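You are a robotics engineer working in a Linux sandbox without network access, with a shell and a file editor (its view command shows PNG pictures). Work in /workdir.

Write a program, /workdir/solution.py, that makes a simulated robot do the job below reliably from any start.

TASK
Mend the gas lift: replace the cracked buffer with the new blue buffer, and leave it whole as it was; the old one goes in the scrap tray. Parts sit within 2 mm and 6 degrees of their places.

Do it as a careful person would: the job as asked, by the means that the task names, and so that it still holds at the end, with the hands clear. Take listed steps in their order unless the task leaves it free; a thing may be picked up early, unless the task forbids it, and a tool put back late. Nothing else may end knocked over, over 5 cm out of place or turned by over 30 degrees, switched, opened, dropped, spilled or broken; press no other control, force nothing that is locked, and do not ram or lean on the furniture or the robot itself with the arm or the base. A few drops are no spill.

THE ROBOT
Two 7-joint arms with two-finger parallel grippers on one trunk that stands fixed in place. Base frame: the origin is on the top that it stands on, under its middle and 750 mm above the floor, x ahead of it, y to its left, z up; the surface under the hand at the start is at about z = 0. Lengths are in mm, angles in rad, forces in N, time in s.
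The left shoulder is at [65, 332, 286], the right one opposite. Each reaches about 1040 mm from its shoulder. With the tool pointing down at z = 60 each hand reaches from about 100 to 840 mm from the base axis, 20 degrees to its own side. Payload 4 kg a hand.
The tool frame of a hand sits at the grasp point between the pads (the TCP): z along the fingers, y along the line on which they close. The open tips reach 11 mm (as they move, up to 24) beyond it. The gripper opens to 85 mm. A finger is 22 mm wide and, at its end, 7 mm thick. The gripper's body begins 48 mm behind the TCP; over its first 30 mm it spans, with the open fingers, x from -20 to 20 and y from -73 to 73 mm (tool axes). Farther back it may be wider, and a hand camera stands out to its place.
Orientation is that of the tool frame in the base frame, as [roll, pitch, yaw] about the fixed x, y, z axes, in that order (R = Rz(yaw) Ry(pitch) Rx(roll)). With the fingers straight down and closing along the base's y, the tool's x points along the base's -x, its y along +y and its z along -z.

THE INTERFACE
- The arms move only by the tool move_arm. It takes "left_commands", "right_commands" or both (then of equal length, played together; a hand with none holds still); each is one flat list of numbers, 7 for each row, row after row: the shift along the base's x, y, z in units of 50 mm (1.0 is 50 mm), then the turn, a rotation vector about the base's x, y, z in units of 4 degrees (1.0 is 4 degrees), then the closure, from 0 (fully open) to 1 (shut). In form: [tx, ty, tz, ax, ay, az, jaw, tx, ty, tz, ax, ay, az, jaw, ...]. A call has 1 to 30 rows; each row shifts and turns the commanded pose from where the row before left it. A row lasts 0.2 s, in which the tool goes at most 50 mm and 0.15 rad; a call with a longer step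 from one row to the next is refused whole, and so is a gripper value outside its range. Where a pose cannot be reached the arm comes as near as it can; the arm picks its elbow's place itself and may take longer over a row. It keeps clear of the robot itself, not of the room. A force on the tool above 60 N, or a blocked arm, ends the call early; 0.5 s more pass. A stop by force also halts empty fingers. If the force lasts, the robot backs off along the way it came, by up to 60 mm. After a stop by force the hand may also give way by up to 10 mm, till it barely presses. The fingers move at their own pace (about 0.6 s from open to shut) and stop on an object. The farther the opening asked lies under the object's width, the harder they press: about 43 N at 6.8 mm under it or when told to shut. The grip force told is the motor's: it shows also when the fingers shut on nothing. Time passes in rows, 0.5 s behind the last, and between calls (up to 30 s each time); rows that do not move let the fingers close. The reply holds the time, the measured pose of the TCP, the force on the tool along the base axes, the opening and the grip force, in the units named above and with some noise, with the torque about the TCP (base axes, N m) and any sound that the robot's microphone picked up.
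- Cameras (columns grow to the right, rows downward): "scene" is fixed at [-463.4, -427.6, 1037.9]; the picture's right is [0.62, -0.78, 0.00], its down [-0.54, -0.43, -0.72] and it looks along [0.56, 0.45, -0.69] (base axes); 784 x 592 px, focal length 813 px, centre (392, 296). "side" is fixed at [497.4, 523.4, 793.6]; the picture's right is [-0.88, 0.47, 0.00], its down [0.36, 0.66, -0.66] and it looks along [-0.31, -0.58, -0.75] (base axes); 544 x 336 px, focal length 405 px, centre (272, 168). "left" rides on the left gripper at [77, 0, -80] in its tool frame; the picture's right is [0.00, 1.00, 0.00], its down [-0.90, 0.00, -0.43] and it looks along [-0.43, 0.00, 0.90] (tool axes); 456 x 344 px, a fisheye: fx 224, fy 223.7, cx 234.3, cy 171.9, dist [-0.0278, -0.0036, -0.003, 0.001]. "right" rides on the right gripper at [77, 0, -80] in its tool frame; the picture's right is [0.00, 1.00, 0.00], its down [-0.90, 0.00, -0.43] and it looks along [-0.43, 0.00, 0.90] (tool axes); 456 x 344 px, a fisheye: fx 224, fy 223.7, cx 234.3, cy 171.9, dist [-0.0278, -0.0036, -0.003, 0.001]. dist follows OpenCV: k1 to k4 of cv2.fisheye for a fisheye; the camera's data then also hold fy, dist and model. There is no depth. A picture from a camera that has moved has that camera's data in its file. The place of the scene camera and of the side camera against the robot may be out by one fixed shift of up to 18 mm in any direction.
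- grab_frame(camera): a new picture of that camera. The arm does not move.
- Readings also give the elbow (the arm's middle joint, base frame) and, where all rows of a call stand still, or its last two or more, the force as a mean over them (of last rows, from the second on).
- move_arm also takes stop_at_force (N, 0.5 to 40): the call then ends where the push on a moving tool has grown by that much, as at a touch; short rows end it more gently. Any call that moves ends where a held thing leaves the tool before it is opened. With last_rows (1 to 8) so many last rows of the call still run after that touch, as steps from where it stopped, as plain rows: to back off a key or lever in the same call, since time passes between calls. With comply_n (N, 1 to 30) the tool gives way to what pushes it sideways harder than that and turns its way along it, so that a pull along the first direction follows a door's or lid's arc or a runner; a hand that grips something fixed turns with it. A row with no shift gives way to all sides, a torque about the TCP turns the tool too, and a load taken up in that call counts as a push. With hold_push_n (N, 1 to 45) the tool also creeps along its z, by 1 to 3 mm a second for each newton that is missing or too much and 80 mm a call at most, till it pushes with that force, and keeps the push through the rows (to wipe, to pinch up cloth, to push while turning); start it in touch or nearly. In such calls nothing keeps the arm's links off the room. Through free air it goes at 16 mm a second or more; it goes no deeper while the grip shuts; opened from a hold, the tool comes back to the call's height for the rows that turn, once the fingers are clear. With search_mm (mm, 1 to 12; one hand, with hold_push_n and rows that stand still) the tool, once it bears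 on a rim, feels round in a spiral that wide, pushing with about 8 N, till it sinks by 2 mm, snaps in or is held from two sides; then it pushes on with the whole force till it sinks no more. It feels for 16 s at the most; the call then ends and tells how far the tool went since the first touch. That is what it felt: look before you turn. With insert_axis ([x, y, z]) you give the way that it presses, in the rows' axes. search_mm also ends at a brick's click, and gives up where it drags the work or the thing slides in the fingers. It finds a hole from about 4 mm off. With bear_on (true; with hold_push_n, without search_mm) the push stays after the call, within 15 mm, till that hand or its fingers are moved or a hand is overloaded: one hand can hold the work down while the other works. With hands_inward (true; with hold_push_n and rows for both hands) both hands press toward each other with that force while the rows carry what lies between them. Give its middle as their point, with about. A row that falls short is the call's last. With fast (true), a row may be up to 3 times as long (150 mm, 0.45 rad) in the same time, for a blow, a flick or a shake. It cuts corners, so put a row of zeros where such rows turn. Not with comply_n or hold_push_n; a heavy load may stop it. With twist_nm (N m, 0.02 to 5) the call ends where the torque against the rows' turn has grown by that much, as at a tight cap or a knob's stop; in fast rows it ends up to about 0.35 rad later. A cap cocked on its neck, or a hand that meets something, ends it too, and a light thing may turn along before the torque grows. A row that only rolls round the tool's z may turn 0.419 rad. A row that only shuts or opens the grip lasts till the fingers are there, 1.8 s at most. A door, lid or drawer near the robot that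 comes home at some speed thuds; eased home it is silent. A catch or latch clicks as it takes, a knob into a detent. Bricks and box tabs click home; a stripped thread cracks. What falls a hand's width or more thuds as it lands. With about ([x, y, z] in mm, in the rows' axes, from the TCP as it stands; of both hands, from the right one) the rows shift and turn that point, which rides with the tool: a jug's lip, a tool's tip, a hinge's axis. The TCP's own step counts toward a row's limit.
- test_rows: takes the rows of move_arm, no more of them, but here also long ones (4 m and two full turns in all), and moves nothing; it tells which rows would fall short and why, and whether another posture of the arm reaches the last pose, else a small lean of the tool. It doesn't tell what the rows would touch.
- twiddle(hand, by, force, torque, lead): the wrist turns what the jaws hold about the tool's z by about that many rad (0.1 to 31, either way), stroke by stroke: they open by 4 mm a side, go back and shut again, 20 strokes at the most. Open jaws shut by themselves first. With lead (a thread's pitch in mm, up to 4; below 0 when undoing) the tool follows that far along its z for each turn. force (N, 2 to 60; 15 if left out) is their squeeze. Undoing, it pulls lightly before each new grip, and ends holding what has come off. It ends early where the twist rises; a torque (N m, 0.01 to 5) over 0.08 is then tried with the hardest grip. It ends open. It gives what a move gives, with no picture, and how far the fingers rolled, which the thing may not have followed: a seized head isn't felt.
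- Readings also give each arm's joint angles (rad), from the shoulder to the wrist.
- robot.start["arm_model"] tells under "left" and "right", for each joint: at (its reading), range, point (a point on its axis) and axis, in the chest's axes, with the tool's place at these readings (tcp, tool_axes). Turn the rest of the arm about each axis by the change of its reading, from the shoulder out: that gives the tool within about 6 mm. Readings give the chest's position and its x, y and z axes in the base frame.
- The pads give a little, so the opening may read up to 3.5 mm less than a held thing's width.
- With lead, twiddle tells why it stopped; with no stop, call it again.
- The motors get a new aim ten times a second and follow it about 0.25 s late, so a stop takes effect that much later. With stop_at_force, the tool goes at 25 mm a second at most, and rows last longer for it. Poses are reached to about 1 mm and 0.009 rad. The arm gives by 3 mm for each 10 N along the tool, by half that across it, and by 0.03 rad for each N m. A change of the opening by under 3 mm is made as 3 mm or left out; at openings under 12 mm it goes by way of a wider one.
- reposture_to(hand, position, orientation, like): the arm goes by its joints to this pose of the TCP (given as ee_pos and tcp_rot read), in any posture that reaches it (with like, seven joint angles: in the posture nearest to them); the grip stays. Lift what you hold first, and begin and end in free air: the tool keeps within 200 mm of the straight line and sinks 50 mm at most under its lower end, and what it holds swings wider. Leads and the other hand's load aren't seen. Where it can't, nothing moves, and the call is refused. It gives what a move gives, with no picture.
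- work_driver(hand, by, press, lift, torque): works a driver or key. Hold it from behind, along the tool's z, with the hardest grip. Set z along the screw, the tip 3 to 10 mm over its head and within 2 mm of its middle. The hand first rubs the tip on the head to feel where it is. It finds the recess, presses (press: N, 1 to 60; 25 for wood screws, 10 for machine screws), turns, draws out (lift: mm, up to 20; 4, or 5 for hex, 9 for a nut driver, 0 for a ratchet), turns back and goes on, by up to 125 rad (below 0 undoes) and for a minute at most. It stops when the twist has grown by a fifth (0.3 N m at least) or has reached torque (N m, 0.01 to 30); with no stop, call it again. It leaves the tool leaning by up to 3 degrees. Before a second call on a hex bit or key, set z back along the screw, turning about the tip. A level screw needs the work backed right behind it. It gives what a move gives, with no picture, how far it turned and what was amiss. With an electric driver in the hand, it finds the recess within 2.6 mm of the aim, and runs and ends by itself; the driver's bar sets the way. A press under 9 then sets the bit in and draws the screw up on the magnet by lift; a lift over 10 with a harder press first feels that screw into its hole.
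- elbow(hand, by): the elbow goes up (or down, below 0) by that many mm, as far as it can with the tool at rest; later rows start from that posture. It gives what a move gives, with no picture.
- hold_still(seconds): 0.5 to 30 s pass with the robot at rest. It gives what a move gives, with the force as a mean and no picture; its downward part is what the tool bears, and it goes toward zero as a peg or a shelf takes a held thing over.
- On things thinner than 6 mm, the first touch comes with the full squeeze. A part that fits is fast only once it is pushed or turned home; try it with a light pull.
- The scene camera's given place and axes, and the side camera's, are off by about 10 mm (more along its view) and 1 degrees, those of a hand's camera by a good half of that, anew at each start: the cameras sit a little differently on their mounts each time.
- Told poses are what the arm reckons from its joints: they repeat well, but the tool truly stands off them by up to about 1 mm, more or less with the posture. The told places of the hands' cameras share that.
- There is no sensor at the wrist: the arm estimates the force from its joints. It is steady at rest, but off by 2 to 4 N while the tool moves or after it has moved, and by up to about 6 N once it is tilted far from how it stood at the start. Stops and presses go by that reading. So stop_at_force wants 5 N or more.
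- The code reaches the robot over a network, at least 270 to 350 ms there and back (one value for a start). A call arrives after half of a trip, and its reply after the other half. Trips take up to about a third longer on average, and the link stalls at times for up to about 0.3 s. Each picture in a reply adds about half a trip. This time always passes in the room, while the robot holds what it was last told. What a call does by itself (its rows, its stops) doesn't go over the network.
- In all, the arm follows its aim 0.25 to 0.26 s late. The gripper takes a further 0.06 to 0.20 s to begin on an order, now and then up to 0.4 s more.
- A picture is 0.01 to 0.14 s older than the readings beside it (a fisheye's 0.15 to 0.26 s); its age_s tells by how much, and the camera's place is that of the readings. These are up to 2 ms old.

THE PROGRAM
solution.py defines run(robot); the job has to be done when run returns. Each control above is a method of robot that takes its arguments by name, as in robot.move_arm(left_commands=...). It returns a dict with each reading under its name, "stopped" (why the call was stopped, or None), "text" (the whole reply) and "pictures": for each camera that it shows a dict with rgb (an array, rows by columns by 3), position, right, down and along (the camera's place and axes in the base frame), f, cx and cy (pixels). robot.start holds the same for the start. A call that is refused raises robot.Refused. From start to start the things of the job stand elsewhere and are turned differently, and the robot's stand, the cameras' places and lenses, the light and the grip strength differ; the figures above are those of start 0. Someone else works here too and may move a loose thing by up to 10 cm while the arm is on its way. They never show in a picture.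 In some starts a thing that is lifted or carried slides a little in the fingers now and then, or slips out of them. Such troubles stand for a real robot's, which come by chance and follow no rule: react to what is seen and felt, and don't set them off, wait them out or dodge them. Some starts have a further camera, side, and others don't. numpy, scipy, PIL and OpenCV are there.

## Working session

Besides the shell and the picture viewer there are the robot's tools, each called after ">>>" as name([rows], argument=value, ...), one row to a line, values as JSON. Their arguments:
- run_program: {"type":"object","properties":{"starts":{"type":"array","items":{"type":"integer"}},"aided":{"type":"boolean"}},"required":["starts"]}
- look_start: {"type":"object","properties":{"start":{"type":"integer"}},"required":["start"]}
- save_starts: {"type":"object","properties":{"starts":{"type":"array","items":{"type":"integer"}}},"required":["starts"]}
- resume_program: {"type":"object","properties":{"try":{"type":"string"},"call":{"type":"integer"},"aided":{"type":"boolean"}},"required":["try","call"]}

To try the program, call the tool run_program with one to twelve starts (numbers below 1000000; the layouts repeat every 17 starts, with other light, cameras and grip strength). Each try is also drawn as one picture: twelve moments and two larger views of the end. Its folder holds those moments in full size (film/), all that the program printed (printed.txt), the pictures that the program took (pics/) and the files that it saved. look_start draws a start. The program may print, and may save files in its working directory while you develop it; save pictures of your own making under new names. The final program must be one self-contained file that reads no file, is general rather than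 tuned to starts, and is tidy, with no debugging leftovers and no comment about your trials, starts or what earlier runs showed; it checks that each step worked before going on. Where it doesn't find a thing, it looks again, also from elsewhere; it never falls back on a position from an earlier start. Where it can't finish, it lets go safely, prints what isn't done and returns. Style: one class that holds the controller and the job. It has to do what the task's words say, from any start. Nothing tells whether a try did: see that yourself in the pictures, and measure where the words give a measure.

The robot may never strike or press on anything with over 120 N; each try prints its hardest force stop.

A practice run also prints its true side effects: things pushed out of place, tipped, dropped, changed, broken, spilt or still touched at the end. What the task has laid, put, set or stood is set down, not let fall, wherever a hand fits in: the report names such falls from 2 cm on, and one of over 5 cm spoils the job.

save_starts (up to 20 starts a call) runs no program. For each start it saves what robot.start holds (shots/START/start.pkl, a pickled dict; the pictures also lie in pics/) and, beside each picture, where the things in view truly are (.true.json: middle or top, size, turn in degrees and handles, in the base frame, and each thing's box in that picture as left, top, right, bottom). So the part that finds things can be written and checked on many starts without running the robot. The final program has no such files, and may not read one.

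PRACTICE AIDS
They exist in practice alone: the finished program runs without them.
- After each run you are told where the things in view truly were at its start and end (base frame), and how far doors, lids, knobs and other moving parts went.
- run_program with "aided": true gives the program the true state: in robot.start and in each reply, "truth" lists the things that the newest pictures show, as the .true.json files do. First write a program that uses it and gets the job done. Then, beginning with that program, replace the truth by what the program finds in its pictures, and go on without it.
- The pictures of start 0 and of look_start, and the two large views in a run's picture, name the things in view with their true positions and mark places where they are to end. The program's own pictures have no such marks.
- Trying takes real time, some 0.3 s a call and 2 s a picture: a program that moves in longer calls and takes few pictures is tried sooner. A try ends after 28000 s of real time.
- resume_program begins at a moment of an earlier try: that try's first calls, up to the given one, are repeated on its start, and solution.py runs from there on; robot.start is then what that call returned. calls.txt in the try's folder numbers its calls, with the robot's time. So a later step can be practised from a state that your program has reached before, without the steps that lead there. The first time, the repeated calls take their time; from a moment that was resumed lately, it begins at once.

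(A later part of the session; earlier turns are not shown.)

```bash
cd /workdir && sed -n 521,1000p solution.py
```

```text
    def steps(self, goals, stride, start=None):
        poses = [self.aim if start is None else start]
        for goal in goals:
            change = goal - poses[-1]
            count = int(np.ceil(max(np.linalg.norm(change[:3]) / stride, np.linalg.norm(change[3:]) / .11, 1e-6)))
            poses.extend(np.linspace(poses[-1], goal, count + 1)[1:])
        return poses[1:]

    def drive(self, rows, **options):
        self.reading = self.robot.move_arm(**self.command(rows), **options)
        for line in self.reading['text'].splitlines():
            if line.startswith('heard'):
                self.heard += re.findall('pop|snap|thud', line)

    def play(self, poses, **options):
        """Goes through the poses, one a row. Tells whether the arm stopped on the way."""
        for first in range(0, len(poses), 30):
            chunk = poses[first:first + 30]
            self.drive(self.rows(chunk), **options)
            stopped = self.reading['stopped'] or 'out of reach' in self.reading['text']
            if stopped:
                self.aim = min(chunk, key=self.distance_to).copy()
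                self.follow_tool()
                self.aim[2] = self.read('ee_pos')[2]
            else:
                self.aim, self.axes = chunk[-1].copy(), tool_axes(chunk[-1])
            self.check_grip()
            if stopped:
                return True
        return False

    def measured_axes(self):
        return Rotation.from_euler('xyz', self.read('tcp_rot')).as_matrix()

    def distance_to(self, pose):
        turn = np.linalg.norm(tool_axes(pose) - self.measured_axes())
        return np.linalg.norm(pose[:3] - self.read('ee_pos')) + 100 * turn

    def follow_tool(self):
        """Takes the measured pose as the commanded one where the two have parted."""
        place, measured = np.array(self.read('ee_pos')), self.measured_axes()
        self.aim[:3] = np.where(abs(place - self.aim[:3]) > .8, place, self.aim[:3])
        parted = Rotation.from_matrix(measured @ tool_axes(self.aim).T)
        self.axes = measured if parted.magnitude() > .015 else tool_axes(self.aim)
        if parted.magnitude() > .04:
            self.aim[3:] += parted.as_rotvec() @ np.c_[UP, measured[:, 1]]

    def check_grip(self):
        if self.held is not None and self.read('width') < self.opening + 2:
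            part, self.held, self.hang = self.held, None, FINGER
            part.stray = True
            raise RuntimeError(f'the {part.name} slipped out of the fingers')

    def move(self, *goals, stride=35.):
        """A move through free air that ends at rest. It is made up for once if it ends astray."""
        for way in (goals, goals[-1:]):
            if self.play(self.steps(way, stride) + [goals[-1]] * 3):
                raise RuntimeError(f"the arm stopped: {self.reading['stopped'] or 'out of reach'}")
            astray = np.linalg.norm(self.read('ee_pos') - self.aim[:3])
            self.follow_tool()
            if astray < 4:
                return
        raise RuntimeError('the arm did not get to where it was sent')

    def feel_down(self, lowest, expected):
        """Sinks till it touches, and tells whether it did. At an unexpected height a touch has to come twice."""
        last = np.inf
        while self.aim[2] > lowest + .6:
            heights = [self.aim[2]]
            while heights[-1] > lowest:
                close = any(z - 3 < heights[-1] < z + 7 for z in (*expected, last))
                heights.append(max(lowest, heights[-1] - (1. if close else 4.)))
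            poses = [self.aim + (z - self.aim[2]) * RISE for z in heights[1:]]
            if not self.play(poses + poses[-1:], stop_at_force=7):
                break
            if any(abs(self.aim[2] - z) < 1 for z in (*expected, last)):
                return True
            last = self.aim[2]
        return False

    def press(self, force, **options):
        """Pushes straight down with a steady force."""
        self.drive(self.rows([self.aim] * (2 if options else 10)), hold_push_n=force, **options)
        self.aim[:3] = self.read('ee_pos') - (0 if options else GIVE * force) * UP
        self.axes = self.measured_axes()
        self.check_grip()

    def set_jaws(self, *openings):
        self.drive([[0] * 6 + [1 - opening / FULL_OPENING] for opening in openings])
        self.opening = openings[-1]
        if self.reading['stopped']:
            self.follow_tool()

    def route(self, start, goal, hang):
        """Up, across (round the shoulder) and down, as high as things on the way need and the arm allows."""
        distance, leaning = np.linalg.norm((goal - start)[:2]), max(abs(start[4]), abs(goal[4])) > .5
        if distance < 25 and abs(goal - start)[3:].max() < .2:
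            return [goal]
        line, things = np.linspace(start, goal, 7), self.obstacles()
        away = line[:, :2] - self.shoulder[:2]
        radii = np.linalg.norm(away, axis=1, keepdims=True)
        line[1:-1, :2] += (unit(away) * np.maximum(min(radii.max(), BERTH) - radii, 0))[1:-1]
        near = np.linalg.norm(line[:, None, :2] - things[:, :2], axis=-1).min(0) < things[:, 2] + 135
        height = max(start[2], goal[2], CRUISE[0] * (distance > 200 or leaning), *(things[near, 3] + hang + 20))
        for pose in line:
            pose[2] = min(height, CRUISE[1])
            while pose[2] > min(start[2], goal[2]) + 5 and not leaning and (
                    self.overreach(pose) > max(self.overreach(pose - 5 * RISE), 4)):
                pose[2] -= 5
        return [*line, goal]

    def can_travel(self, goal):
        return self.reachable(self.route(self.aim, goal, self.hang))

    def travel(self, goal, gently=False):
        if not self.can_travel(goal):
            raise RuntimeError('a place is out of reach')
        way = self.route(self.aim, goal, self.hang)
        if gently and way[:-1]:
            self.move(*way[:-1])
            way = way[-1:]
        self.move(*way, stride=12 if gently else 35)

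    def restore_posture(self):
        """Goes home by the joints, high over everything, so that they stand as they first did there."""
        raised, goal = (np.r_[pose[:2], CRUISE[1], pose[3:]] for pose in (self.aim, self.home))
        if not self.reachable([raised]):
            return
        self.move(raised)
        with suppress(self.robot.Refused):
            self.reading = self.robot.reposture_to(
                hand=self.hand, position=goal[:3].tolist(), like=self.posture,
                orientation=Rotation.from_matrix(tool_axes(goal)).as_euler('xyz').tolist())
            self.aim = goal
            self.follow_tool()
            self.move(self.home)

    # Choosing how to stand

    def wrist(self, pose):
        return pose[:3] - WRIST * tool_axes(pose)[:, 2] - self.shoulder

    def overreach(self, pose):
        """By about how far a pose lies outside the easy range of the elbow and of the wrist's bend."""
        wrist = self.wrist(pose)
        length = np.linalg.norm(wrist)
        cosine = (length ** 2 + FOREARM ** 2 - UPPER_ARM ** 2) / (2 * length * FOREARM)
        forearm_rise = np.arcsin(wrist[2] / length) - np.arccos(np.clip(cosine, -1, 1))
        bend = forearm_rise + pose[4] * np.cos(pose[3] - np.arctan2(wrist[1], wrist[0]))
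        return max(REACH[0] - length, length - REACH[1], 200 * (bend - .38), 0)

    def obstacles(self, but=None):
        """Upright cylinders (x, y, radius, top) that the hand has to keep clear of."""
        things = [[*self.stand.pose[:2], 17 if self.tube.site and not self.tube.site.pinned else 27, ROD_TOP + 4],
                  [*self.stand.pose[:2], 23, 50]]
        things += [[*self.where(peg), 7, PEG_TOP] for peg in self.pegs + self.pins]
        for part in self.loose_parts():
            ends = (-.4, 0, .4) if self.is_tipped(part) else (0,)
            things += [[*self.where(part.site) + end * part.height * part.axis[:2], part.radius,
                        part.site.z + 2 * depth(part, part.axis) + 2] for end in ends if part is not but]
        return np.array(things)

    def loose_parts(self):
        return [part for part in self.parts if part.site and not self.is_seat(part.site)]

    def strain(self, pose, rise=0.):
        """A cost for working from a pose up to rise above it: zero if it is in easy reach."""
        wrist = self.wrist(pose)
        twist = pose[3] - np.arctan2(wrist[1], wrist[0]) - self.untwisted
        cost = .4 * max(self.overreach(pose), self.overreach(pose + rise * RISE)) + 20 * max(abs(twist) - 2.45, 0)
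        cost += .15 * max(BERTH - np.linalg.norm((pose[:3] - self.shoulder)[:2]), 0)
        return cost + .15 * max(205 - np.linalg.norm((wrist + self.shoulder - self.other_shoulder)[:2]), 0)

    def crowding(self, pose, opening, obstacles, floor=0.):
        """A cost for how near the hand comes to things that rise above a floor: zero if it has room."""
        fingers = [[x, side * (opening / 2 + y), z, radius] for x in (-6, 6) for side in (-1, 1)
                   for y, z, radius in ((0, 18, 7), (4, 18, 7), (8, 0, 10))]
        spheres = np.r_[HAND, fingers]
        centres = pose[:3] + spheres[:, :3] @ tool_axes(pose).T
        xy, z, radii = centres[:, :2], centres[:, 2], spheres[:, 3]
        beside = np.c_[np.linalg.norm(xy[:, None] - obstacles[:, :2], axis=-1) - obstacles[:, 2],
                       beyond(self.stand, xy), beyond(self.board, xy), abs(beyond(self.tray, xy) + 1) - 1]
        tops = np.r_[obstacles[:, 3], PLATE_TOP, BOARD_TOP, TRAY_RIM]
        above = z[:, None] - tops
        gaps = np.hypot(np.maximum(beside, 0), np.maximum(above, 0)) + np.minimum(np.maximum(beside, above), 0)
        gaps = np.r_[gaps[:, tops > floor].min(1, initial=99) - radii, (z - floor - radii)[:len(HAND)]]
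        if self.table:
            gaps = np.r_[gaps, (self.headroom(xy) + .5 * z - radii)[z - radii < CRUISE[0]]]
        return .5 * max(6 - gaps.min(), 0)

    def grasp_pose(self, part, yaw, lean):
        """The pose that grips a part where it is. The fingers' low corner is as low whatever the lean."""
        site, slope = part.site, abs(np.sin(lean)) + 1e-9
        if self.is_tipped(part):
            waist = max(depth(part, part.axis), 10)
            inside = min(11, (waist - 2 - 4 * np.cos(lean)) / slope)
            behind = min(13, (waist - 2 - inside * slope) / np.cos(lean))
            offset = tool_axes([0, 0, 0, yaw, lean]) @ [np.sign(lean) * (inside - 11), 0, FINGER - behind]
            return np.r_[at_height(self.where(site), site.z + waist) - offset, yaw, lean]
        hang, reach, inside = part.hang + part.trim, 18, min(11, .3 * max(part.height, 6) / slope)
        if self.is_flat(part, site):
            hang, reach, inside = FINGER - .4, FINGER, 1
        ahead = np.sign(lean) * (reach * slope - 11 + inside)
        height = site.z + hang - FINGER * (1 - np.cos(lean)) + 11 * slope
        return np.r_[self.where(site) + ahead * heading(yaw), height, yaw, lean]

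    def middle(self, part):
        return at_height(self.where(part.site), part.site.z + depth(part, part.axis))

    def grip_at(self, part, pose):
        middle, axis = [self.middle(part) - pose[:3], part.axis] @ tool_axes(pose)
        return SimpleNamespace(middle=middle, axis=axis, width=part.height if abs(axis[1]) > .7 else 2 * part.radius)

    def put_pose(self, part, grip, site, yaw, lean):
        """The pose that rests a held part on a site."""
        axes = tool_axes([0, 0, 0, yaw, lean])
        middle = at_height(self.where(site), site.z + depth(part, axes @ grip.axis))
        return np.r_[middle - axes @ grip.middle, yaw, lean]

    def lift_at(self, part, site):
        """How far the hand hovers above its grasp at a site."""
        return 16. if self.is_flat(part, site) else max(site.top - site.z, min(part.height, 10)) + HOVER

    @staticmethod
    def opening_for(width):
        return width + max(11, .4 * width)

    def easiest(self, part, site, width, poses, liked_yaw):
        """(cost, pose) of the two easiest of some poses for handling a part at a site."""
        obstacles = self.obstacles(part)
        obstacles = obstacles[np.linalg.norm(obstacles[:, :2] - self.where(site), axis=1) > 6 + 15 * (site.z > 50)]
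        costs = [self.strain(pose, self.lift_at(part, site)) + .5 * abs(pose[3] - liked_yaw)
                 + self.crowding(pose, self.opening_for(width), obstacles, min(site.z, PLATE_TOP)) for pose in poses]
        return [(costs[index], poses[index]) for index in np.argsort(costs)[:2]]

    def yaws(self, step):
        return self.work_yaw + np.radians(np.arange(-300, 301, step))

    def holds(self, part):
        """The ways to hold a part, as (yaws to choose from, lean, further lean that turns it on the way)."""
        if self.held:
            return [([], self.aim[4], 0)]
        yaws = self.yaws(6 if part.stray else 12)
        if not self.is_tipped(part):
            least, most = FLAT_LEAN * self.is_flat(part, part.site), .6 if part.stray else part.lean
            return [(yaws, lean, 0) for lean in np.arange(-8, 9) * .075 if least - .01 < abs(lean) < most + .01]
        choices, turn = [yaws], np.arccos(part.axis[2]).clip(1.2, 1.9) if part is self.tube else 1.25
        if part.axis[2] > -1:
            toward = np.arctan2(part.axis[1], part.axis[0])
            toward += np.round((self.work_yaw - toward) / np.pi) * np.pi
            choices = [toward + np.pi * (quarters / 2 + np.array([-2, 0]))
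                       for quarters in ((0, 1, 2, 3) if 10 < part.height < 20 else (0, 2))]
        leans = np.arange(-4, 3) * .15
        return [(yaws, *way) for yaws in choices for lean in leans
                for way in ((lean, 0), (lean, turn), (lean + turn, -turn))]

    def plan(self, part, targets):
        """The target, and the poses at both ends, of the easiest way to bring a part to one of the targets.

        A part that has fallen over is turned toward upright on the way, if there is room for that. One that has
        strayed may be graspable from some sides only, so each try comes from another side.
        """
        plans, sides = [], self.random.uniform(-1.5, 1.5, 2)
        pick_yaw, put_yaw = self.work_yaw + sides * [part.stray, self.is_tipped(part)]
        for yaws, lean, turn in self.holds(part):
            starts, grip = [(0, None)] * 2, self.grip
            if not self.held:
                poses = [self.grasp_pose(part, yaw, lean) for yaw in yaws]
                grip = self.grip_at(part, poses[0])
                starts = self.easiest(part, part.site, grip.width, poses, pick_yaw)
            rise = (tool_axes([0, 0, 0, 0, lean + turn]) @ grip.axis)[2]
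            quarters = round(np.arccos(np.clip(abs(rise) if part.bore else rise, -1, 1)) / (np.pi / 2))
            cost = 12 * quarters + 4 * (abs(lean) + abs(lean + turn))
            if turn and quarters >= round(np.arccos(part.axis[2]) / (np.pi / 2)) or starts[0][0] > 40:
                continue
            for target in targets:
                poses = [self.put_pose(part, grip, target, yaw, lean + turn) for yaw in self.yaws(12)]
                ends = self.easiest(part, target, grip.width, poses, put_yaw)
                plans += [(cost + first + second, target, start, end)
                          for (first, start), (second, end) in zip(starts, ends)]
        for cost, target, start, end in sorted(plans, key=lambda plan: plan[0])[:40]:
            way = [self.aim]
            if not self.held:
                above = start + self.lift_at(part, part.site) * RISE
                way = [*self.route(self.aim, above, FINGER), start, above]
            hover = end + self.lift_at(part, target) * RISE
            if self.reachable([*way, *self.route(way[-1], hover, end[2] - target.z), end]):
                return target, start, end
        raise RuntimeError(f'there is no way to carry the {part.name}')

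    # Seeing

    def look(self):
        view = as_view(self.robot.grab_frame(camera=self.hand)['pictures'][self.hand], self.casts[self.hand])
        view.tool = view.eye + view.axes @ self.tool_in_camera
        return remounted(view, self.mount)

    def survey(self):
        """Finds the stand, the board and the tray roughly, from higher up if the first pictures don't do."""
        views = [as_view(self.robot.start['pictures'][name], cast) for name, cast in self.casts.items()]
        for _ in range(2):
            scores = {}
            for thing in self.slabs:
                thing.pose, scores[thing.name] = find_square(views, thing)
            if min(scores.values()) > .45:
                return
            views = []
            for hand in ('left', 'right'):
                self.use_arm(hand)
                self.move(np.r_[self.shoulder[0] + 330, .6 * self.shoulder[1], 480, self.aim[3], 0])
                views.append(self.look())
        raise RuntimeError(f'the {min(scores, key=scores.get)} was not found')

    def choose_arm(self):
        """Takes the arm with the most reach to spare, and puts the other one aside."""
        places = ((self.stand, 190, 0), (self.stand, 360, 0), (self.board, 40, 0), (self.tray, 35, 90))

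        def spare(hand):
            lengths = [(np.linalg.norm(np.r_[thing.pose[:2], z + WRIST] - self.shoulder_of(hand)), allowance)
                       for thing, z, allowance in places]
            return min(min(length - REACH[0], REACH[1] - length) + allowance for length, allowance in lengths)

        idle, working = sorted(('left', 'right'), key=spare)
        pegs = self.board.pose[:2] + grid((0, 0), 60, 60).reshape(-1, 2)
        ends = np.r_[pegs, [self.stand.pose[:2], self.tray.pose[:2]]]
        self.use_arm(idle)
        self.fold_arm(np.linspace(self.shoulder_of(working)[:2], ends, 12).reshape(-1, 2))
        self.use_arm(working)

        def strain(yaw):
            poses = [np.r_[xy, 40, yaw, 0] for xy in pegs]
            return (3 * self.strain(np.r_[self.stand.pose[:2], 200, yaw, 0]) + .05 * abs(yaw - self.aim[3]) + np.mean(
                [self.strain(pose) + self.crowding(pose, 36, self.obstacles(), BOARD_TOP) for pose in poses]))

        self.work_yaw = min(self.aim[3] + np.arange(-3.2, 3.3, .1), key=strain)

    def fold_arm(self, busy):
        """Draws the hand in to its shoulder, and swings it no farther than it takes to leave busy places free."""
        away = self.aim[:2] - self.shoulder[:2]
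        bearing = np.arctan2(away[1], away[0])

        def folded(swing):
            return np.r_[self.shoulder[:2] + 165 * heading(bearing + swing), 440, self.aim[3] + swing, 0]

        def cost(swing):
            return max(250 - np.linalg.norm(busy - folded(swing)[:2], axis=1).min(), 0) / 30 + abs(swing)

        for swing in sorted(np.sign(self.shoulder[1]) * np.arange(0, 2.5, .1), key=cost):
            way = [folded(part) for part in np.linspace(0, swing, 6)]
            if self.reachable(way):
                self.move(*way)
                return

    def calibrate(self, shift):
        """Finds how the camera truly sits on the hand, by looking at the stand and the board from all sides."""
        away = self.stand.pose[:2] - self.shoulder[:2]
        inward = np.sign(np.arctan2(away[1], away[0]) + self.untwisted - self.work_yaw)
        self.mount, views = np.zeros(6), []
        for turn, ahead, z in ((0, 30, 340), (1, 40, 290), (2, 0, 265), (2, 65, 250), (1, 0, 265), (0, 65, 250),
                               (0, 0, 265)):
            yaw = self.work_yaw + inward * turn
            goal = np.r_[self.stand.pose[:2] + (ahead + shift) * heading(yaw), z, yaw, 0]
            if self.can_travel(goal):
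                self.travel(goal)
                views.append(self.look())
                if len(views) == 1:
                    self.stand.pose = find_square(views, self.stand)[0]
        if len(views) < 4:
            raise RuntimeError('the stand is out of reach')
        self.home, self.posture = self.aim.copy(), self.read('joint angles')
        self.stand.pose, self.board.pose = (find_square(views, thing)[0] for thing in (self.stand, self.board))

        def outlines(values):
            lines = []
            for view in (remounted(view, values[:6]) for view in views):
                lines += [slab_outline(view, values[6:9], self.stand.half, self.stand.top),
                          slab_outline(view, values[9:12], values[12:14], self.board.top),
                          round_outline(view, values[6:8] + values[14:], cap.radius, cap.seat, cap.seat + 13.5)]
            return lines

        cap = self.cap
        fields = [tinted(view, tint) for view in views for tint in (self.stand.tint, self.board.tint, (1, -1, 0))]
        guess = np.r_[np.zeros(6), self.stand.pose, self.board.pose, self.board.half, 0, 0]
        spread = [6] * 3 + [.012] * 3 + [10, 10, .1] * 2 + [3, 3, 1, 1]
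        values, share = fit_outlines(fields, outlines, guess, spread, (20, 14, 10, 6, 3, 2))
        if share < .5:
            raise RuntimeError('the stand and the board could not be measured')
        self.mount, self.stand.pose, self.board.pose, self.board.half = np.split(values[:14], [6, 9, 12])
        self.views = [remounted(view, self.mount) for view in views]
        self.track(self.stand, self.views[-1])
        rod = fit_outlines(fields[-1:], lambda xy: [round_outline(self.views[-1], xy, cap.radius, cap.seat,
                                                                  cap.seat + 13.5)], values[6:8], [3, 3], (4, 2))[0]
        self.rod = self.site(self.stand, rod, ROD_TOP)
        for part in self.parts[:-1]:
            part.site = self.seat(part)

    def track(self, thing, view):
        """Updates the pose of the stand, the board or the tray from a view. Tells whether it was seen."""
        if thing is self.tray:
            pose, score = find_square([view], thing)
            if score > .55:
                thing.pose = pose
            return score > .55
        field, guess = tinted(view, thing.tint), thing.pose
        for _ in range(2):
            pose, share = fit_outlines([field], lambda pose: [slab_outline(view, pose, thing.half, thing.top)],
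                                       guess, [10, 10, .1], (10, 5, 2))
            if share > .4:
                thing.pose = pose
                return True
            guess = find_square([view], thing)[0]
            guess[2] += np.round((thing.pose[2] - guess[2]) / (np.pi / 2)) * np.pi / 2
        return False

    def overlook(self, xy, z, yaw=None):
        """A view down on a place, from a pose within easy reach near it, with the camera facing along a yaw."""
        yaws = self.work_yaw + (np.array([0, -.6, .6]) if yaw is None else np.arange(-3, 3.1, .6))
        obstacles, facing = self.obstacles(), heading(self.work_yaw if yaw is None else yaw)
        choices = [np.r_[cell, z, turned, 0] for cell in grid(xy, 120, 20).reshape(-1, 2) for turned in yaws]

        def cost(pose):
            off_centre = np.linalg.norm(pose[:2] - 15 * heading(pose[3]) - xy)
            sight = clear_line(pose[:3] + tool_axes(pose) @ CAMERA, at_height(xy, 10), obstacles[obstacles[:, 3] > 100])
            return (self.strain(pose) + self.crowding(pose, self.opening, obstacles) + off_centre / 40
                    + np.linalg.norm(heading(pose[3]) - facing) + .1 * max(15 - sight, 0) * (z < ROD_TOP))

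        for pose in sorted(choices, key=cost)[:40:4]:
            if self.reachable(self.route(self.aim, pose, self.hang) + self.route(pose, self.home, self.hang)):
                self.travel(pose)
                return self.look()
        raise RuntimeError('a place to look at is out of reach')

    def map_board(self):
        """Finds the pegs and the new buffer."""
        view = self.overlook(self.board.pose[:2], 130)
        self.views.append(view)
        if not self.track(self.board, view):
            raise RuntimeError('the peg board was not found')
        rims = [(7, 0, False), (7, PEG_SEAT - BOARD_TOP, True), (3, PEG_TOP - BOARD_TOP - 1, True)]
        cells = self.board.pose[:2] + grid((0, 0), 84, 1.5).reshape(-1, 2) @ spin(self.board.pose[2]).T
        scores = rim_scores(view, at_height(cells, BOARD_TOP), rims)
        field = tinted(view, (1, -2, 0))
        for _ in range(8):
            xy, score = cells[scores.argmax()], scores.max()
            scores[np.linalg.norm(cells - xy, axis=1) < 20] = -1
            if score < .12 or colour_map([view], 'blue', at_height(grid(xy, 4, 2), PEG_SEAT)).mean() > .3:
                continue
            fitted, share = fit_outlines([field], lambda xy: [round_outline(view, xy, 7, BOARD_TOP, PEG_SEAT + 1)],
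                                         xy, [3, 3], (5, 3, 2))
            kind, xy = (self.pegs, fitted) if share > .5 else (self.pins, xy)
            kind.append(self.site(self.board, xy, PEG_SEAT, PEG_TOP, True))
        self.map_table()
        for site in self.guesses(self.new_buffer, view)[:1]:
            self.new_buffer.site = self.sight(self.new_buffer, site, view)

    def map_table(self):
        """Notes where the first views showed the bare table top, and how far it is from there to tall things."""
        cells = grid(self.stand.pose, 480, 5)
        green = np.max([colour_map([view], 'green', at_height(cells, 0)) for view in self.views], 0) > .5
        bare = cv2.morphologyEx(np.uint8(green), cv2.MORPH_CLOSE, np.ones((2, 2), np.uint8)) > 0
        low = bare | np.any([beyond(slab, cells) < max(25, 2.5 * slab.top - 5) for slab in self.slabs], 0)
        self.table = SimpleNamespace(cells=cells, bare=bare, headroom=distances(low) - distances(~low))

    def headroom(self, points):
        pixels = (np.reshape(points, (1, -1, 2)) - self.table.cells[0, 0])[..., ::-1] / 5
        return sample(self.table.headroom, pixels, cv2.INTER_LINEAR)[0]

    def in_the_open(self, xy):
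        """Whether nothing tall stands at a point or between it and the stand."""
        return self.headroom(np.linspace(self.stand.pose[:2], xy, 30)).min() > 15

    def ground(self, xy):
        """The site on whatever lies under a point: the stand's plate, the board, the tray or the table."""
        for slab in self.slabs:
            if beyond(slab, xy) < 0:
                return self.site(slab, xy, slab.floor, TRAY_RIM * (slab is self.tray))
        return self.site(None, xy, 0.)

    def floors(self, points):
```

```bash
cd /workdir && sed -n 1001,1460p solution.py
```

```text
        return np.max([slab.floor * (beyond(slab, points) < 0) for slab in self.slabs], 0)

    def match(self, part, site, view):
        """The best place for a part at about a site, how well its rims match there, and the pixels of its face."""
        span = .75 if self.is_seat(site) else 3 if site.pinned else max(7.5, .6 * part.radius)
        xy, score = match_rims(view, self.where(site), site.z, part.rims, span)
        return xy, score, project(view, part.face + at_height(xy, site.z))

    def sight(self, part, site, view):
        """The site of a part that shows at or near this one, or None."""
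        xy, score, face = self.match(part, site, view)
        if part is self.tube:
            seen = score > .3 and openness(view, part, at_height(xy, site.z + part.height / 2), UP) < 1
        else:
            rim, share = (.15, .3) if part.colour != 'steel' else (.2, .7 if site.pinned else .55)
            seen = score > rim and colour_share(view, part.colour, face) > share
        if part.colour == 'brass':
            seen = seen and shows_balls(view, face)
        if part is self.greasy_washer and self.is_seat(site):
            seen = seen and score > self.match(self.lower_washer, self.seat(self.lower_washer), view)[1]
        if not seen:
            return None
        return site if self.is_seat(site) else self.site(site.base, xy, site.z, site.top, site.pinned)

    def guesses(self, part, view):
        """The sites in a view where a part may be, the likeliest first."""
        metal, obstacles = part.colour in METALS, self.obstacles()
        places = find_circles(view, part.radius, 5 + part.rims[0][1]) if metal else find_blobs(view, part)
        sites = []
        for site in map(self.ground, places):
            xy = self.where(site)
            clear = clear_line(view.eye, at_height(xy, site.z + min(part.height, 30)), obstacles)
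            stands_out = part.colour != self.tray.colour or beyond(self.tray, xy) > 15
            if clear > 4 and stands_out and self.in_the_open(xy):
                sites.append(site)
        if not metal:
            return sites[:3]
        sites += self.free_pegs(part) if part.colour == 'steel' else []
        matches = [self.match(part, site, view) for site in sites]
        scores = np.array([score / (1 + (colour_share(view, part.colour, face) < .5)) for _, score, face in matches])
        return [sites[index] for index in np.argsort(-scores)[:3] if scores[index] > .2]

    def examine(self, part, site, least):
        """Looks closely for a part at about a site. Notes where it is and how it lies, if it scores least there."""
        xy, z = self.where(site), max(site.top, site.z + part.height) + FINGER + HOVER
        metal, upright_only, views = part.colour in METALS, site.z > 50 or part is self.pair, []
        if upright_only or metal or part is self.tube:
            views = [self.overlook(xy, z)]
            if site.pinned:
                self.track(site.base, views[0])
            part.site, part.axis = self.sight(part, site, views[0]), UP
            if upright_only or part.site and not self.is_flat(part, site):
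                return
        views = views * metal + [self.overlook(xy + 55 * heading(self.work_yaw + side * np.pi / 2), max(z, 100))
                                 for side in ((-1, 0, 1) if metal else (-1, 1))]
        tips = [(0, 0), (.3 if metal else np.pi / 2, np.pi / 2)] + [(1.15, 1.5)] * (part is self.tube)
        fits = [fit_shape(views, part, xy, self.floors, tip) for tip in tips]
        score, middle, axis = fits[np.argmax([fit[0] - doubt for fit, doubt in zip(fits, (0, .025, .125))])]
        site = self.ground(middle[:2])
        if metal and axis[2] == 1:
            part.site = part.site or self.sight(part, site, views[0])
        elif score > least:
            part.axis = axis if part.bore else axis * self.closed_way(part, middle, axis, views)
            part.site = self.site(site.base, middle[:2], middle[2] - depth(part, axis), site.top)

    def closed_way(self, part, middle, axis, views):
        """1 if an axis points to the closed end of the cap or the tube, else -1."""
        if axis[2] == 1:
            first, other = np.mean([openness(view, part, middle, axis) for view in views]), 1
        else:
            first, other = (openness(self.overlook((middle + (part.height / 2 + 40) * end)[:2], middle[2] + 75,
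                                                   np.arctan2(-end[1], -end[0])), part, middle, end)
                            for end in (axis, -axis))
        return 1 if first < other else -1

    def search(self, part):
        """Yields the sites where a lost part may be: first where it is likely, then from views all over the table."""
        yield from part.leads
        part.stray = True
        if part is self.pair:
            return
        if part is self.tube:
            yield self.site(self.stand, self.where(self.rod), ROD_TOP + 2 - part.height, ROD_TOP)
        places, tried = [slab.pose[:2] for slab in self.slabs], []
        for way in min(150 + 7 * part.effort, 320) * heading(np.arange(6) * np.pi / 3 + part.effort):
            places += [xy for xy in places[0] + np.outer([1, .7, .4], way) if self.in_the_open(xy)][:1]
        for xy in places:
            try:
                view = self.overlook(xy, CRUISE[0] + 20)
            except RuntimeError:
                continue
            for slab in self.slabs:
                self.track(slab, view)
            for site in self.guesses(part, view):
                if all(np.linalg.norm(self.where(site) - place) > 10 for place in tried):
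                    tried.append(self.where(site))
                    yield site

    def find(self, part):
        """Looks for a lost part. If it is nowhere to be seen, whatever may be hiding it is seen to next.

        A ring on edge mirrors what is round it and shows only faintly, so that is believed as a last resort only.
        """
        self.opening, metal = FULL_OPENING, part.colour in METALS
        last_resort = part.leads[:1] * (metal and part.effort < PATIENCE / 2)
        for site, least in chain(zip(self.search(part), repeat(.2 if metal else .35)), zip(last_resort, [.135])):
            self.examine(part, site, least)
            if part.site:
                fallen = self.is_tipped(part) or self.is_flat(part, part.site)
                part.stray = (part.stray or fallen) and not part.site.pinned
                self.tube.stray |= part.stray and self.stands_at(self.tube, part.site, 70)
                return
        if part is self.pair:
            self.parts[4:5] = self.bearing, self.lower_washer
            self.lower_washer.leads = part.leads
            return
        for other in self.loose_parts():
            other.stray |= other is self.tube and part.effort < PATIENCE / 4 or self.covers(other, part)
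        if part is self.greasy_washer and self.is_seat(self.pair.site):
            self.pair.site, self.pair.leads = None, [self.pair.site]
        raise RuntimeError(f'the {part.name} was not found')

    def stands_at(self, part, site, distance):
        """Whether a part stands loose within a distance of a site."""
        loose = part.site is not None and not part.site.pinned
        return loose and np.linalg.norm(self.where(part.site) - self.where(site)) < distance

    def covers(self, other, part):
        """Whether another part stands where a lost one is expected."""
        return part.site is None and any(self.stands_at(other, lead, other.radius) for lead in part.leads[:1])

    # Places for parts

    def room(self, xy, but=None):
        """The distance from a point to the nearest thing."""
        things = self.obstacles(but)
        return (np.linalg.norm(things[:, :2] - xy, axis=1) - things[:, 2]).min()

    def free_pegs(self, part):
        """The pegs with room for a part round them."""
        return [peg for peg in self.pegs if all(
            np.linalg.norm(self.where(peg) - self.where(other.site)) > other.radius + part.radius + 6
            for other in self.loose_parts() if other is not part)]

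    def parking(self, part):
        """Free places where a part can wait: pegs for washers, the table for the tube, else the bare board.

        The greasy washer may cling inside the tube and drop when that is set down. So the tube is first stood
        over the cap, whose top catches the washer where the fingers can get round it.
        """
        if self.is_tipped(part):
            return self.free_table(part)
        if part is self.old_buffer:
            return [self.ground(self.tray.pose[:2])]
        if part is self.tube:
            catcher = self.cap.site
            if self.is_seat(self.greasy_washer.site) and catcher and not part.stray and (
                    self.room(self.where(catcher), self.cap) > part.radius + 3):
                return [self.site(catcher.base, self.where(catcher), catcher.z, catcher.z + self.cap.height + 2)]
            return self.free_table(part)
        if part.colour == 'steel' or part is self.pair:
            return self.free_pegs(part)
        cells = self.board.pose[:2] + grid((0, 0), 70, 5).reshape(-1, 2) @ spin(self.board.pose[2]).T
        rooms = np.array([self.room(xy) for xy in cells])
        costs = [self.strain(np.r_[xy, 35, self.work_yaw, 0], 150 if part is self.cap else 40) + .2 * max(42 - room, 0)
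                 + 50 * (room < part.radius + 7) + 50 * (part is self.cap and room < 31)
                 for xy, room in zip(cells, rooms)]
        return self.best_of(self.board, BOARD_TOP, 40, cells, costs)

    def free_table(self, part):
        cells, free = self.table.cells, self.table.bare.copy()
        for slab in self.slabs:
            free[beyond(slab, cells) < 0] = False
        for other in self.loose_parts():
            free[np.linalg.norm(cells - self.where(other.site), axis=-1) < 50] &= other is part and self.is_tipped(part)
        room, headroom = (field[::4, ::4].ravel() for field in (distances(free), self.table.headroom))
        cells = cells[::4, ::4].reshape(-1, 2)[room > 50]
        cramped = (np.maximum(95 - room, 0) + 1.5 * np.maximum(125 - headroom, 0))[room > 50]
        posts = np.array([self.shoulder[:2], self.other_shoulder[:2], (0, 0)])
        costs = [self.strain(np.r_[xy, FINGER, self.work_yaw, 0], 300) + .05 * lack
                 + .03 * max(240 - np.linalg.norm(xy - posts, axis=1).min(), 0)
                 + .003 * np.linalg.norm(xy - self.stand.pose[:2]) for xy, lack in zip(cells, cramped)]
        return self.best_of(None, 0., 70, cells, costs)

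    def best_of(self, base, z, apart, cells, costs):
        """Sites at the cheapest few cells that lie well apart."""
        chosen = []
        for index in np.argsort(costs):
            if len(chosen) < 3 and costs[index] < min(costs) + 4 and all(
                    np.linalg.norm(cells[index] - xy) > apart for xy in chosen):
                chosen.append(cells[index])
        return [self.site(base, xy, z) for xy in chosen]

    # Handling

    def look_at(self, site):
        """A view from above a site. It is an error if the thing that bears the site has been moved."""
        view, expected = self.look(), self.where(site)
        if site.base and not (self.track(site.base, view) and np.linalg.norm(self.where(site) - expected) < 25):
            raise RuntimeError(f'the {site.base.name} is not where it was')
        return view

    def pick(self, part, pose):
        """Grips a part and lifts it. A flat washer often escapes; it is then left for another try."""
        width, flat = self.grip_at(part, pose).width, self.is_flat(part, part.site)
        self.opening = self.opening_for(width)
        self.travel(pose + self.lift_at(part, part.site) * RISE, part.stray)
        view = self.look() if part.stray else self.look_at(part.site)
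        site, part.leads = part.site, [part.site]
        if not self.is_tipped(part):
            site = part.site = self.sight(part, site, view)
        if site is None:
            raise RuntimeError(f'the {part.name} is not where it was')
        pose = self.grasp_pose(part, *pose[3:])
        offset = [0, np.median(self.jaw_middles)]
        above = np.r_[pose[:2] + (self.aim - np.r_[view.tool, 0, 0])[:2] - spin(pose[3]) @ offset, self.aim[2:]]
        self.play(self.steps([above - 8 * RISE], 10))
        if self.feel_down(pose[2] - 3 * flat, [pose[2] - 2 * (not flat)]):
            if self.aim[2] > pose[2] + 3:
                self.doubt(part)
                raise RuntimeError(f'something is in the way of the {part.name}')
            self.play([self.aim + (-1 if flat else 1.3) * RISE])
        self.set_jaws(*np.repeat(width + np.array([3, -1, -5] if flat else [6, 2.5, -1, -7]),
                                 [2, 2, 4] if flat else [2, 2, 3, 4]))
        too_wide = self.read('width') > width + 1.5
        if too_wide or self.read('width') < max(width - 3.5, self.opening + 2):
            if flat:
                self.set_jaws(*[self.opening_for(width)] * 3)
                self.move(above, stride=10)
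                return
            part.trim = np.clip(part.trim + (.9 if too_wide else -.9), -1.8, 1.8)
            self.doubt(part)
            raise RuntimeError(f'the {part.name} was not gripped')
        self.grip = self.grip_at(part, np.r_[pose[:2], self.aim[2:]])
        self.held, self.hang, part.site, part.leads = part, self.aim[2] - site.z, None, [site]
        self.lift(part, site)

    @staticmethod
    def doubt(part):
        """After a failed grasp, has a loose part looked for anew and taken from another side."""
        if not part.site.pinned:
            part.site, part.stray = None, True

    def lift(self, part, site):
        """Lifts the gripped part off its site. If the cracked buffer clings to it, it is set back for another try."""
        start = self.aim
        self.play(self.steps([start + 16 * RISE], 1 if part is self.cap else 2))
        on_buffer = site.z == self.lower_washer.seat and self.is_seat(self.old_buffer.site)
        if on_buffer and part.effort < PATIENCE / 4 and not self.buffer_stays():
            self.feel_down(start[2] - 4, [start[2]])
            self.let_go()
            part.site = site
        self.move(start + self.lift_at(part, site) * RISE, stride=12)

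    def buffer_stays(self):
        """Whether the foot of the cracked buffer still shows at its seat, on the camera's side."""
        self.move(self.aim)
        view, buffer = self.look(), self.old_buffer
        foot = self.where(buffer.site) - .8 * buffer.radius * heading(self.aim[3] + np.linspace(-.5, .5, 9))
        return colour_share(view, buffer.colour, project(view, at_height(foot[None], buffer.seat + 2))) > .4

    def in_hand(self, view):
        """Where the held part is between the fingers, how far it has ridden up, and whether it sits as gripped.

        Seen from the camera, riding up looks like a shift ahead. The fingers hardly shift what they close on.
        """
        part, turn, z = self.held, spin(self.aim[3]), view.tool[2] - self.hang
        gripped = (view.tool + tool_axes(self.aim) @ self.grip.middle)[:2]
        if self.is_tipped(part):
            return gripped, 0, False
        xy, score = match_rims(view, gripped, z, part.rims, 9)
        along, across = (xy - gripped) @ turn
        if score < .17 or abs(across) > 3.2 or along < -2.6:
            return gripped, 0, False
        self.jaw_middles.append(across)
        ahead = np.clip(along, -.8, .8)
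        return gripped + turn @ [ahead, np.median(self.jaw_middles)], (along - ahead) * bool(part.bore), along < 3.5

    def put(self, part, site, pose):
        pose = self.put_pose(part, self.grip, site, *pose[3:])
        self.hang, part.leads = pose[2] - site.z, [site, *part.leads[:1]]
        self.travel(pose + self.lift_at(part, site) * RISE, self.is_tipped(part))
        view = self.look_at(site)
        xy, ridden, true_grip = self.in_hand(view)
        if self.is_seat(site) and not true_grip:
            raise RuntimeError(f'the {part.name} has slid in the fingers')
        pose[:3] = *(self.where(site) + view.tool[:2] - xy), pose[2] - ridden
        self.hang -= ridden
        self.play(self.steps([pose + (self.aim[2] - pose[2] - 8) * RISE], 10))
        if site.pinned:
            self.thread(part, site, pose)
        elif not self.feel_down(pose[2] - 12, [pose[2]]) or self.aim[2] > pose[2] + (7 if true_grip else 16):
            raise RuntimeError(f'the {part.name} did not come down on free ground')
        self.let_go()
        doubtful = not site.pinned and (part.stray or not true_grip)
        part.site, part.leads, part.stray = site, [site], False
        washer = self.greasy_washer
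        if part is self.tube and not site.pinned and self.is_seat(washer.site):
            under = self.site(site.base, self.where(site), site.z + self.cap.height * bool(site.top))
            washer.site, washer.leads = None, [under, washer.site]
        self.move(self.aim + self.lift_at(part, site) * RISE, stride=12)
        part.site = None if doubtful else self.sight(part, site, self.look_at(site))

    def thread(self, part, site, pose):
        """Lowers the held part over the rod or a peg, down to the pose, feeling for the hole where it catches."""
        entry = site.top + self.hang - (125 if part is self.tube else 0)
        slack = 3 if self.is_seat(site) else 4.5
        for attempt in range(3):
            if attempt:
                self.press(8, search_mm=4, insert_axis=[0, 0, -1])
            if self.aim[2] > pose[2] + slack:
                self.feel_down(pose[2] - 8, [entry, pose[2]])
            short = self.read('ee_pos')[2] - pose[2]
            if -5 < short < slack:
                return
            if short < 0:
                break
        raise RuntimeError(f'the {part.name} did not go down to its place')

    def let_go(self):
        self.held, self.hang = None, FINGER
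        self.set_jaws(*np.repeat([self.grip.width + 3, self.opening_for(self.grip.width)], 3))

    def carry(self, part, targets):
        """Brings a part, which may be in the hand already, to the handiest of the targets."""
        target, start, end = self.plan(part, targets)
        if not self.held:
            self.heard = []
            self.pick(part, start)
        if self.held:
            self.put(part, target, end)

    def cap_is_fast(self):
        return [sound for sound in self.heard if sound != 'thud'][-1:] == ['snap']

    def press_cap(self):
        """Presses the cap home with the shut fingers. If it won't snap, it is taken off to be set on anew."""
        site = self.cap.site
        poses = [self.grasp_pose(self.cap, yaw, 0) for yaw in self.yaws(12)]
        yaw = self.easiest(self.cap, site, 0, poses, self.work_yaw)[0][1][3]
        top = site.z + self.cap.height + FINGER
        self.opening = 0.
        self.travel(np.r_[self.where(site), top + HOVER, yaw, 0])
        self.look_at(site)
        self.move(np.r_[self.where(site), top + 12, yaw, 0], stride=10)
        for _ in range(2):
            if not self.cap_is_fast() and self.feel_down(top - 6, [top, top + 1]):
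                self.press(45)
                self.move(np.r_[self.where(site), top + 12, yaw, 0], stride=10)
        self.move(np.r_[self.where(site), top + HOVER, yaw, 0], stride=10)
        if not self.cap_is_fast():
            self.carry(self.cap, self.parking(self.cap))
            raise RuntimeError('the cap did not snap home')

    def back_off(self):
        """Rises clear of everything after a mishap, and looks where the stand, the board and the tray are."""
        if not self.held:
            self.set_jaws(*[min(self.opening + 18, FULL_OPENING)] * 4)
        over_rod = np.linalg.norm(self.aim[:2] - self.stand.pose[:2]) < 60
        pose = np.r_[self.aim[:2], ROD_TOP + HOVER + self.hang if over_rod else CRUISE[0], self.aim[3:]]
        while not over_rod and pose[2] > self.aim[2] + 40 and not self.reachable([pose]):
            pose[2] -= 30
        if pose[2] > self.aim[2]:
            self.move(pose, stride=12)
        if not self.held and self.can_travel(self.home):
            self.travel(self.home)
        if not self.held and abs(np.subtract(self.read('joint angles'), self.posture)).max() > 1:
            self.restore_posture()
        view = self.look()
        for thing in self.slabs:
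            self.track(thing, view)

    # The job

    def to_fit(self):
        """The parts that still have to go on the rod, from the bottom up."""
        return [part for part in self.parts[::-1] if part is not self.old_buffer and not self.is_seat(part.site)]

    def next_step(self):
        """The part to see to next and what to do with it, from where all parts are; None when all is done."""
        def bring(part, targets):
            return part, lambda: self.carry(part, targets(part))

        if self.held:
            return bring(self.held, self.parking)
        if self.covers(self.tube, self.greasy_washer):
            return bring(self.tube, self.free_table)
        for part in (self.tube, *sorted(self.parts, key=lambda part: part.effort)):
            if part.site is None:
                return part, lambda: self.find(part)
            if part.stray:
                return bring(part, self.parking)
        if self.old_buffer.site.base is not self.tray:
            return bring(next(part for part in self.parts if self.is_seat(part.site) or part is self.old_buffer),
                         self.parking)
        for part in self.to_fit():
            return bring(part, lambda _: [self.seat(part)])
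        return None if self.cap_is_fast() else (self.cap, self.press_cap)

    def prepare(self):
        self.survey()
        self.choose_arm()
        for shift in (0, 15, -15):
            try:
                self.calibrate(shift)
                self.map_board()
                return
            except RuntimeError as mishap:
                print(f'Looking again because {mishap}.')
        raise RuntimeError('the things of the job could not be made out')

    def mend(self):
        shaken = False
        while step := self.next_step():
            part, action = step
            part.effort += 1
            if part.effort > PATIENCE:
                raise RuntimeError(f'all tries with the {part.name} have failed')
            try:
                if shaken:
                    shaken = False
                    self.back_off()
                else:
                    action()
            except (RuntimeError, self.robot.Refused) as mishap:
                print(f'Trying again because {mishap}.')
                part.effort += 2
                part.stray |= part is self.held
                shaken = True
        self.move(self.aim + 40 * RISE)

    def give_up(self):
        """Sets down what is held, wherever the hand is, and rises clear."""
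        try:
            if self.held:
                self.feel_down(self.hang - 5, [self.hang])
                self.let_go()
            self.back_off()
        except (RuntimeError, self.robot.Refused) as trouble:
            print(f'The hand may not be clear: {trouble}.')

    def left_to_do(self):
        jobs = ['put the cracked buffer in the scrap tray'] * (
            self.old_buffer.site is None or self.old_buffer.site.base is not self.tray)
        jobs += [f'fit the {part.name}' for part in self.to_fit()]
        return ', '.join(jobs or ['press the cap home'])

    def run(self):
        try:
            self.prepare()
            self.mend()
            print('The gas lift is mended.')
        except (RuntimeError, self.robot.Refused) as trouble:
            if self.rod:
                self.give_up()
            print(f'Stopped because {trouble}. Not done: {self.left_to_do()}.')


def run(robot):
    GasLiftRepair(robot).run()
```

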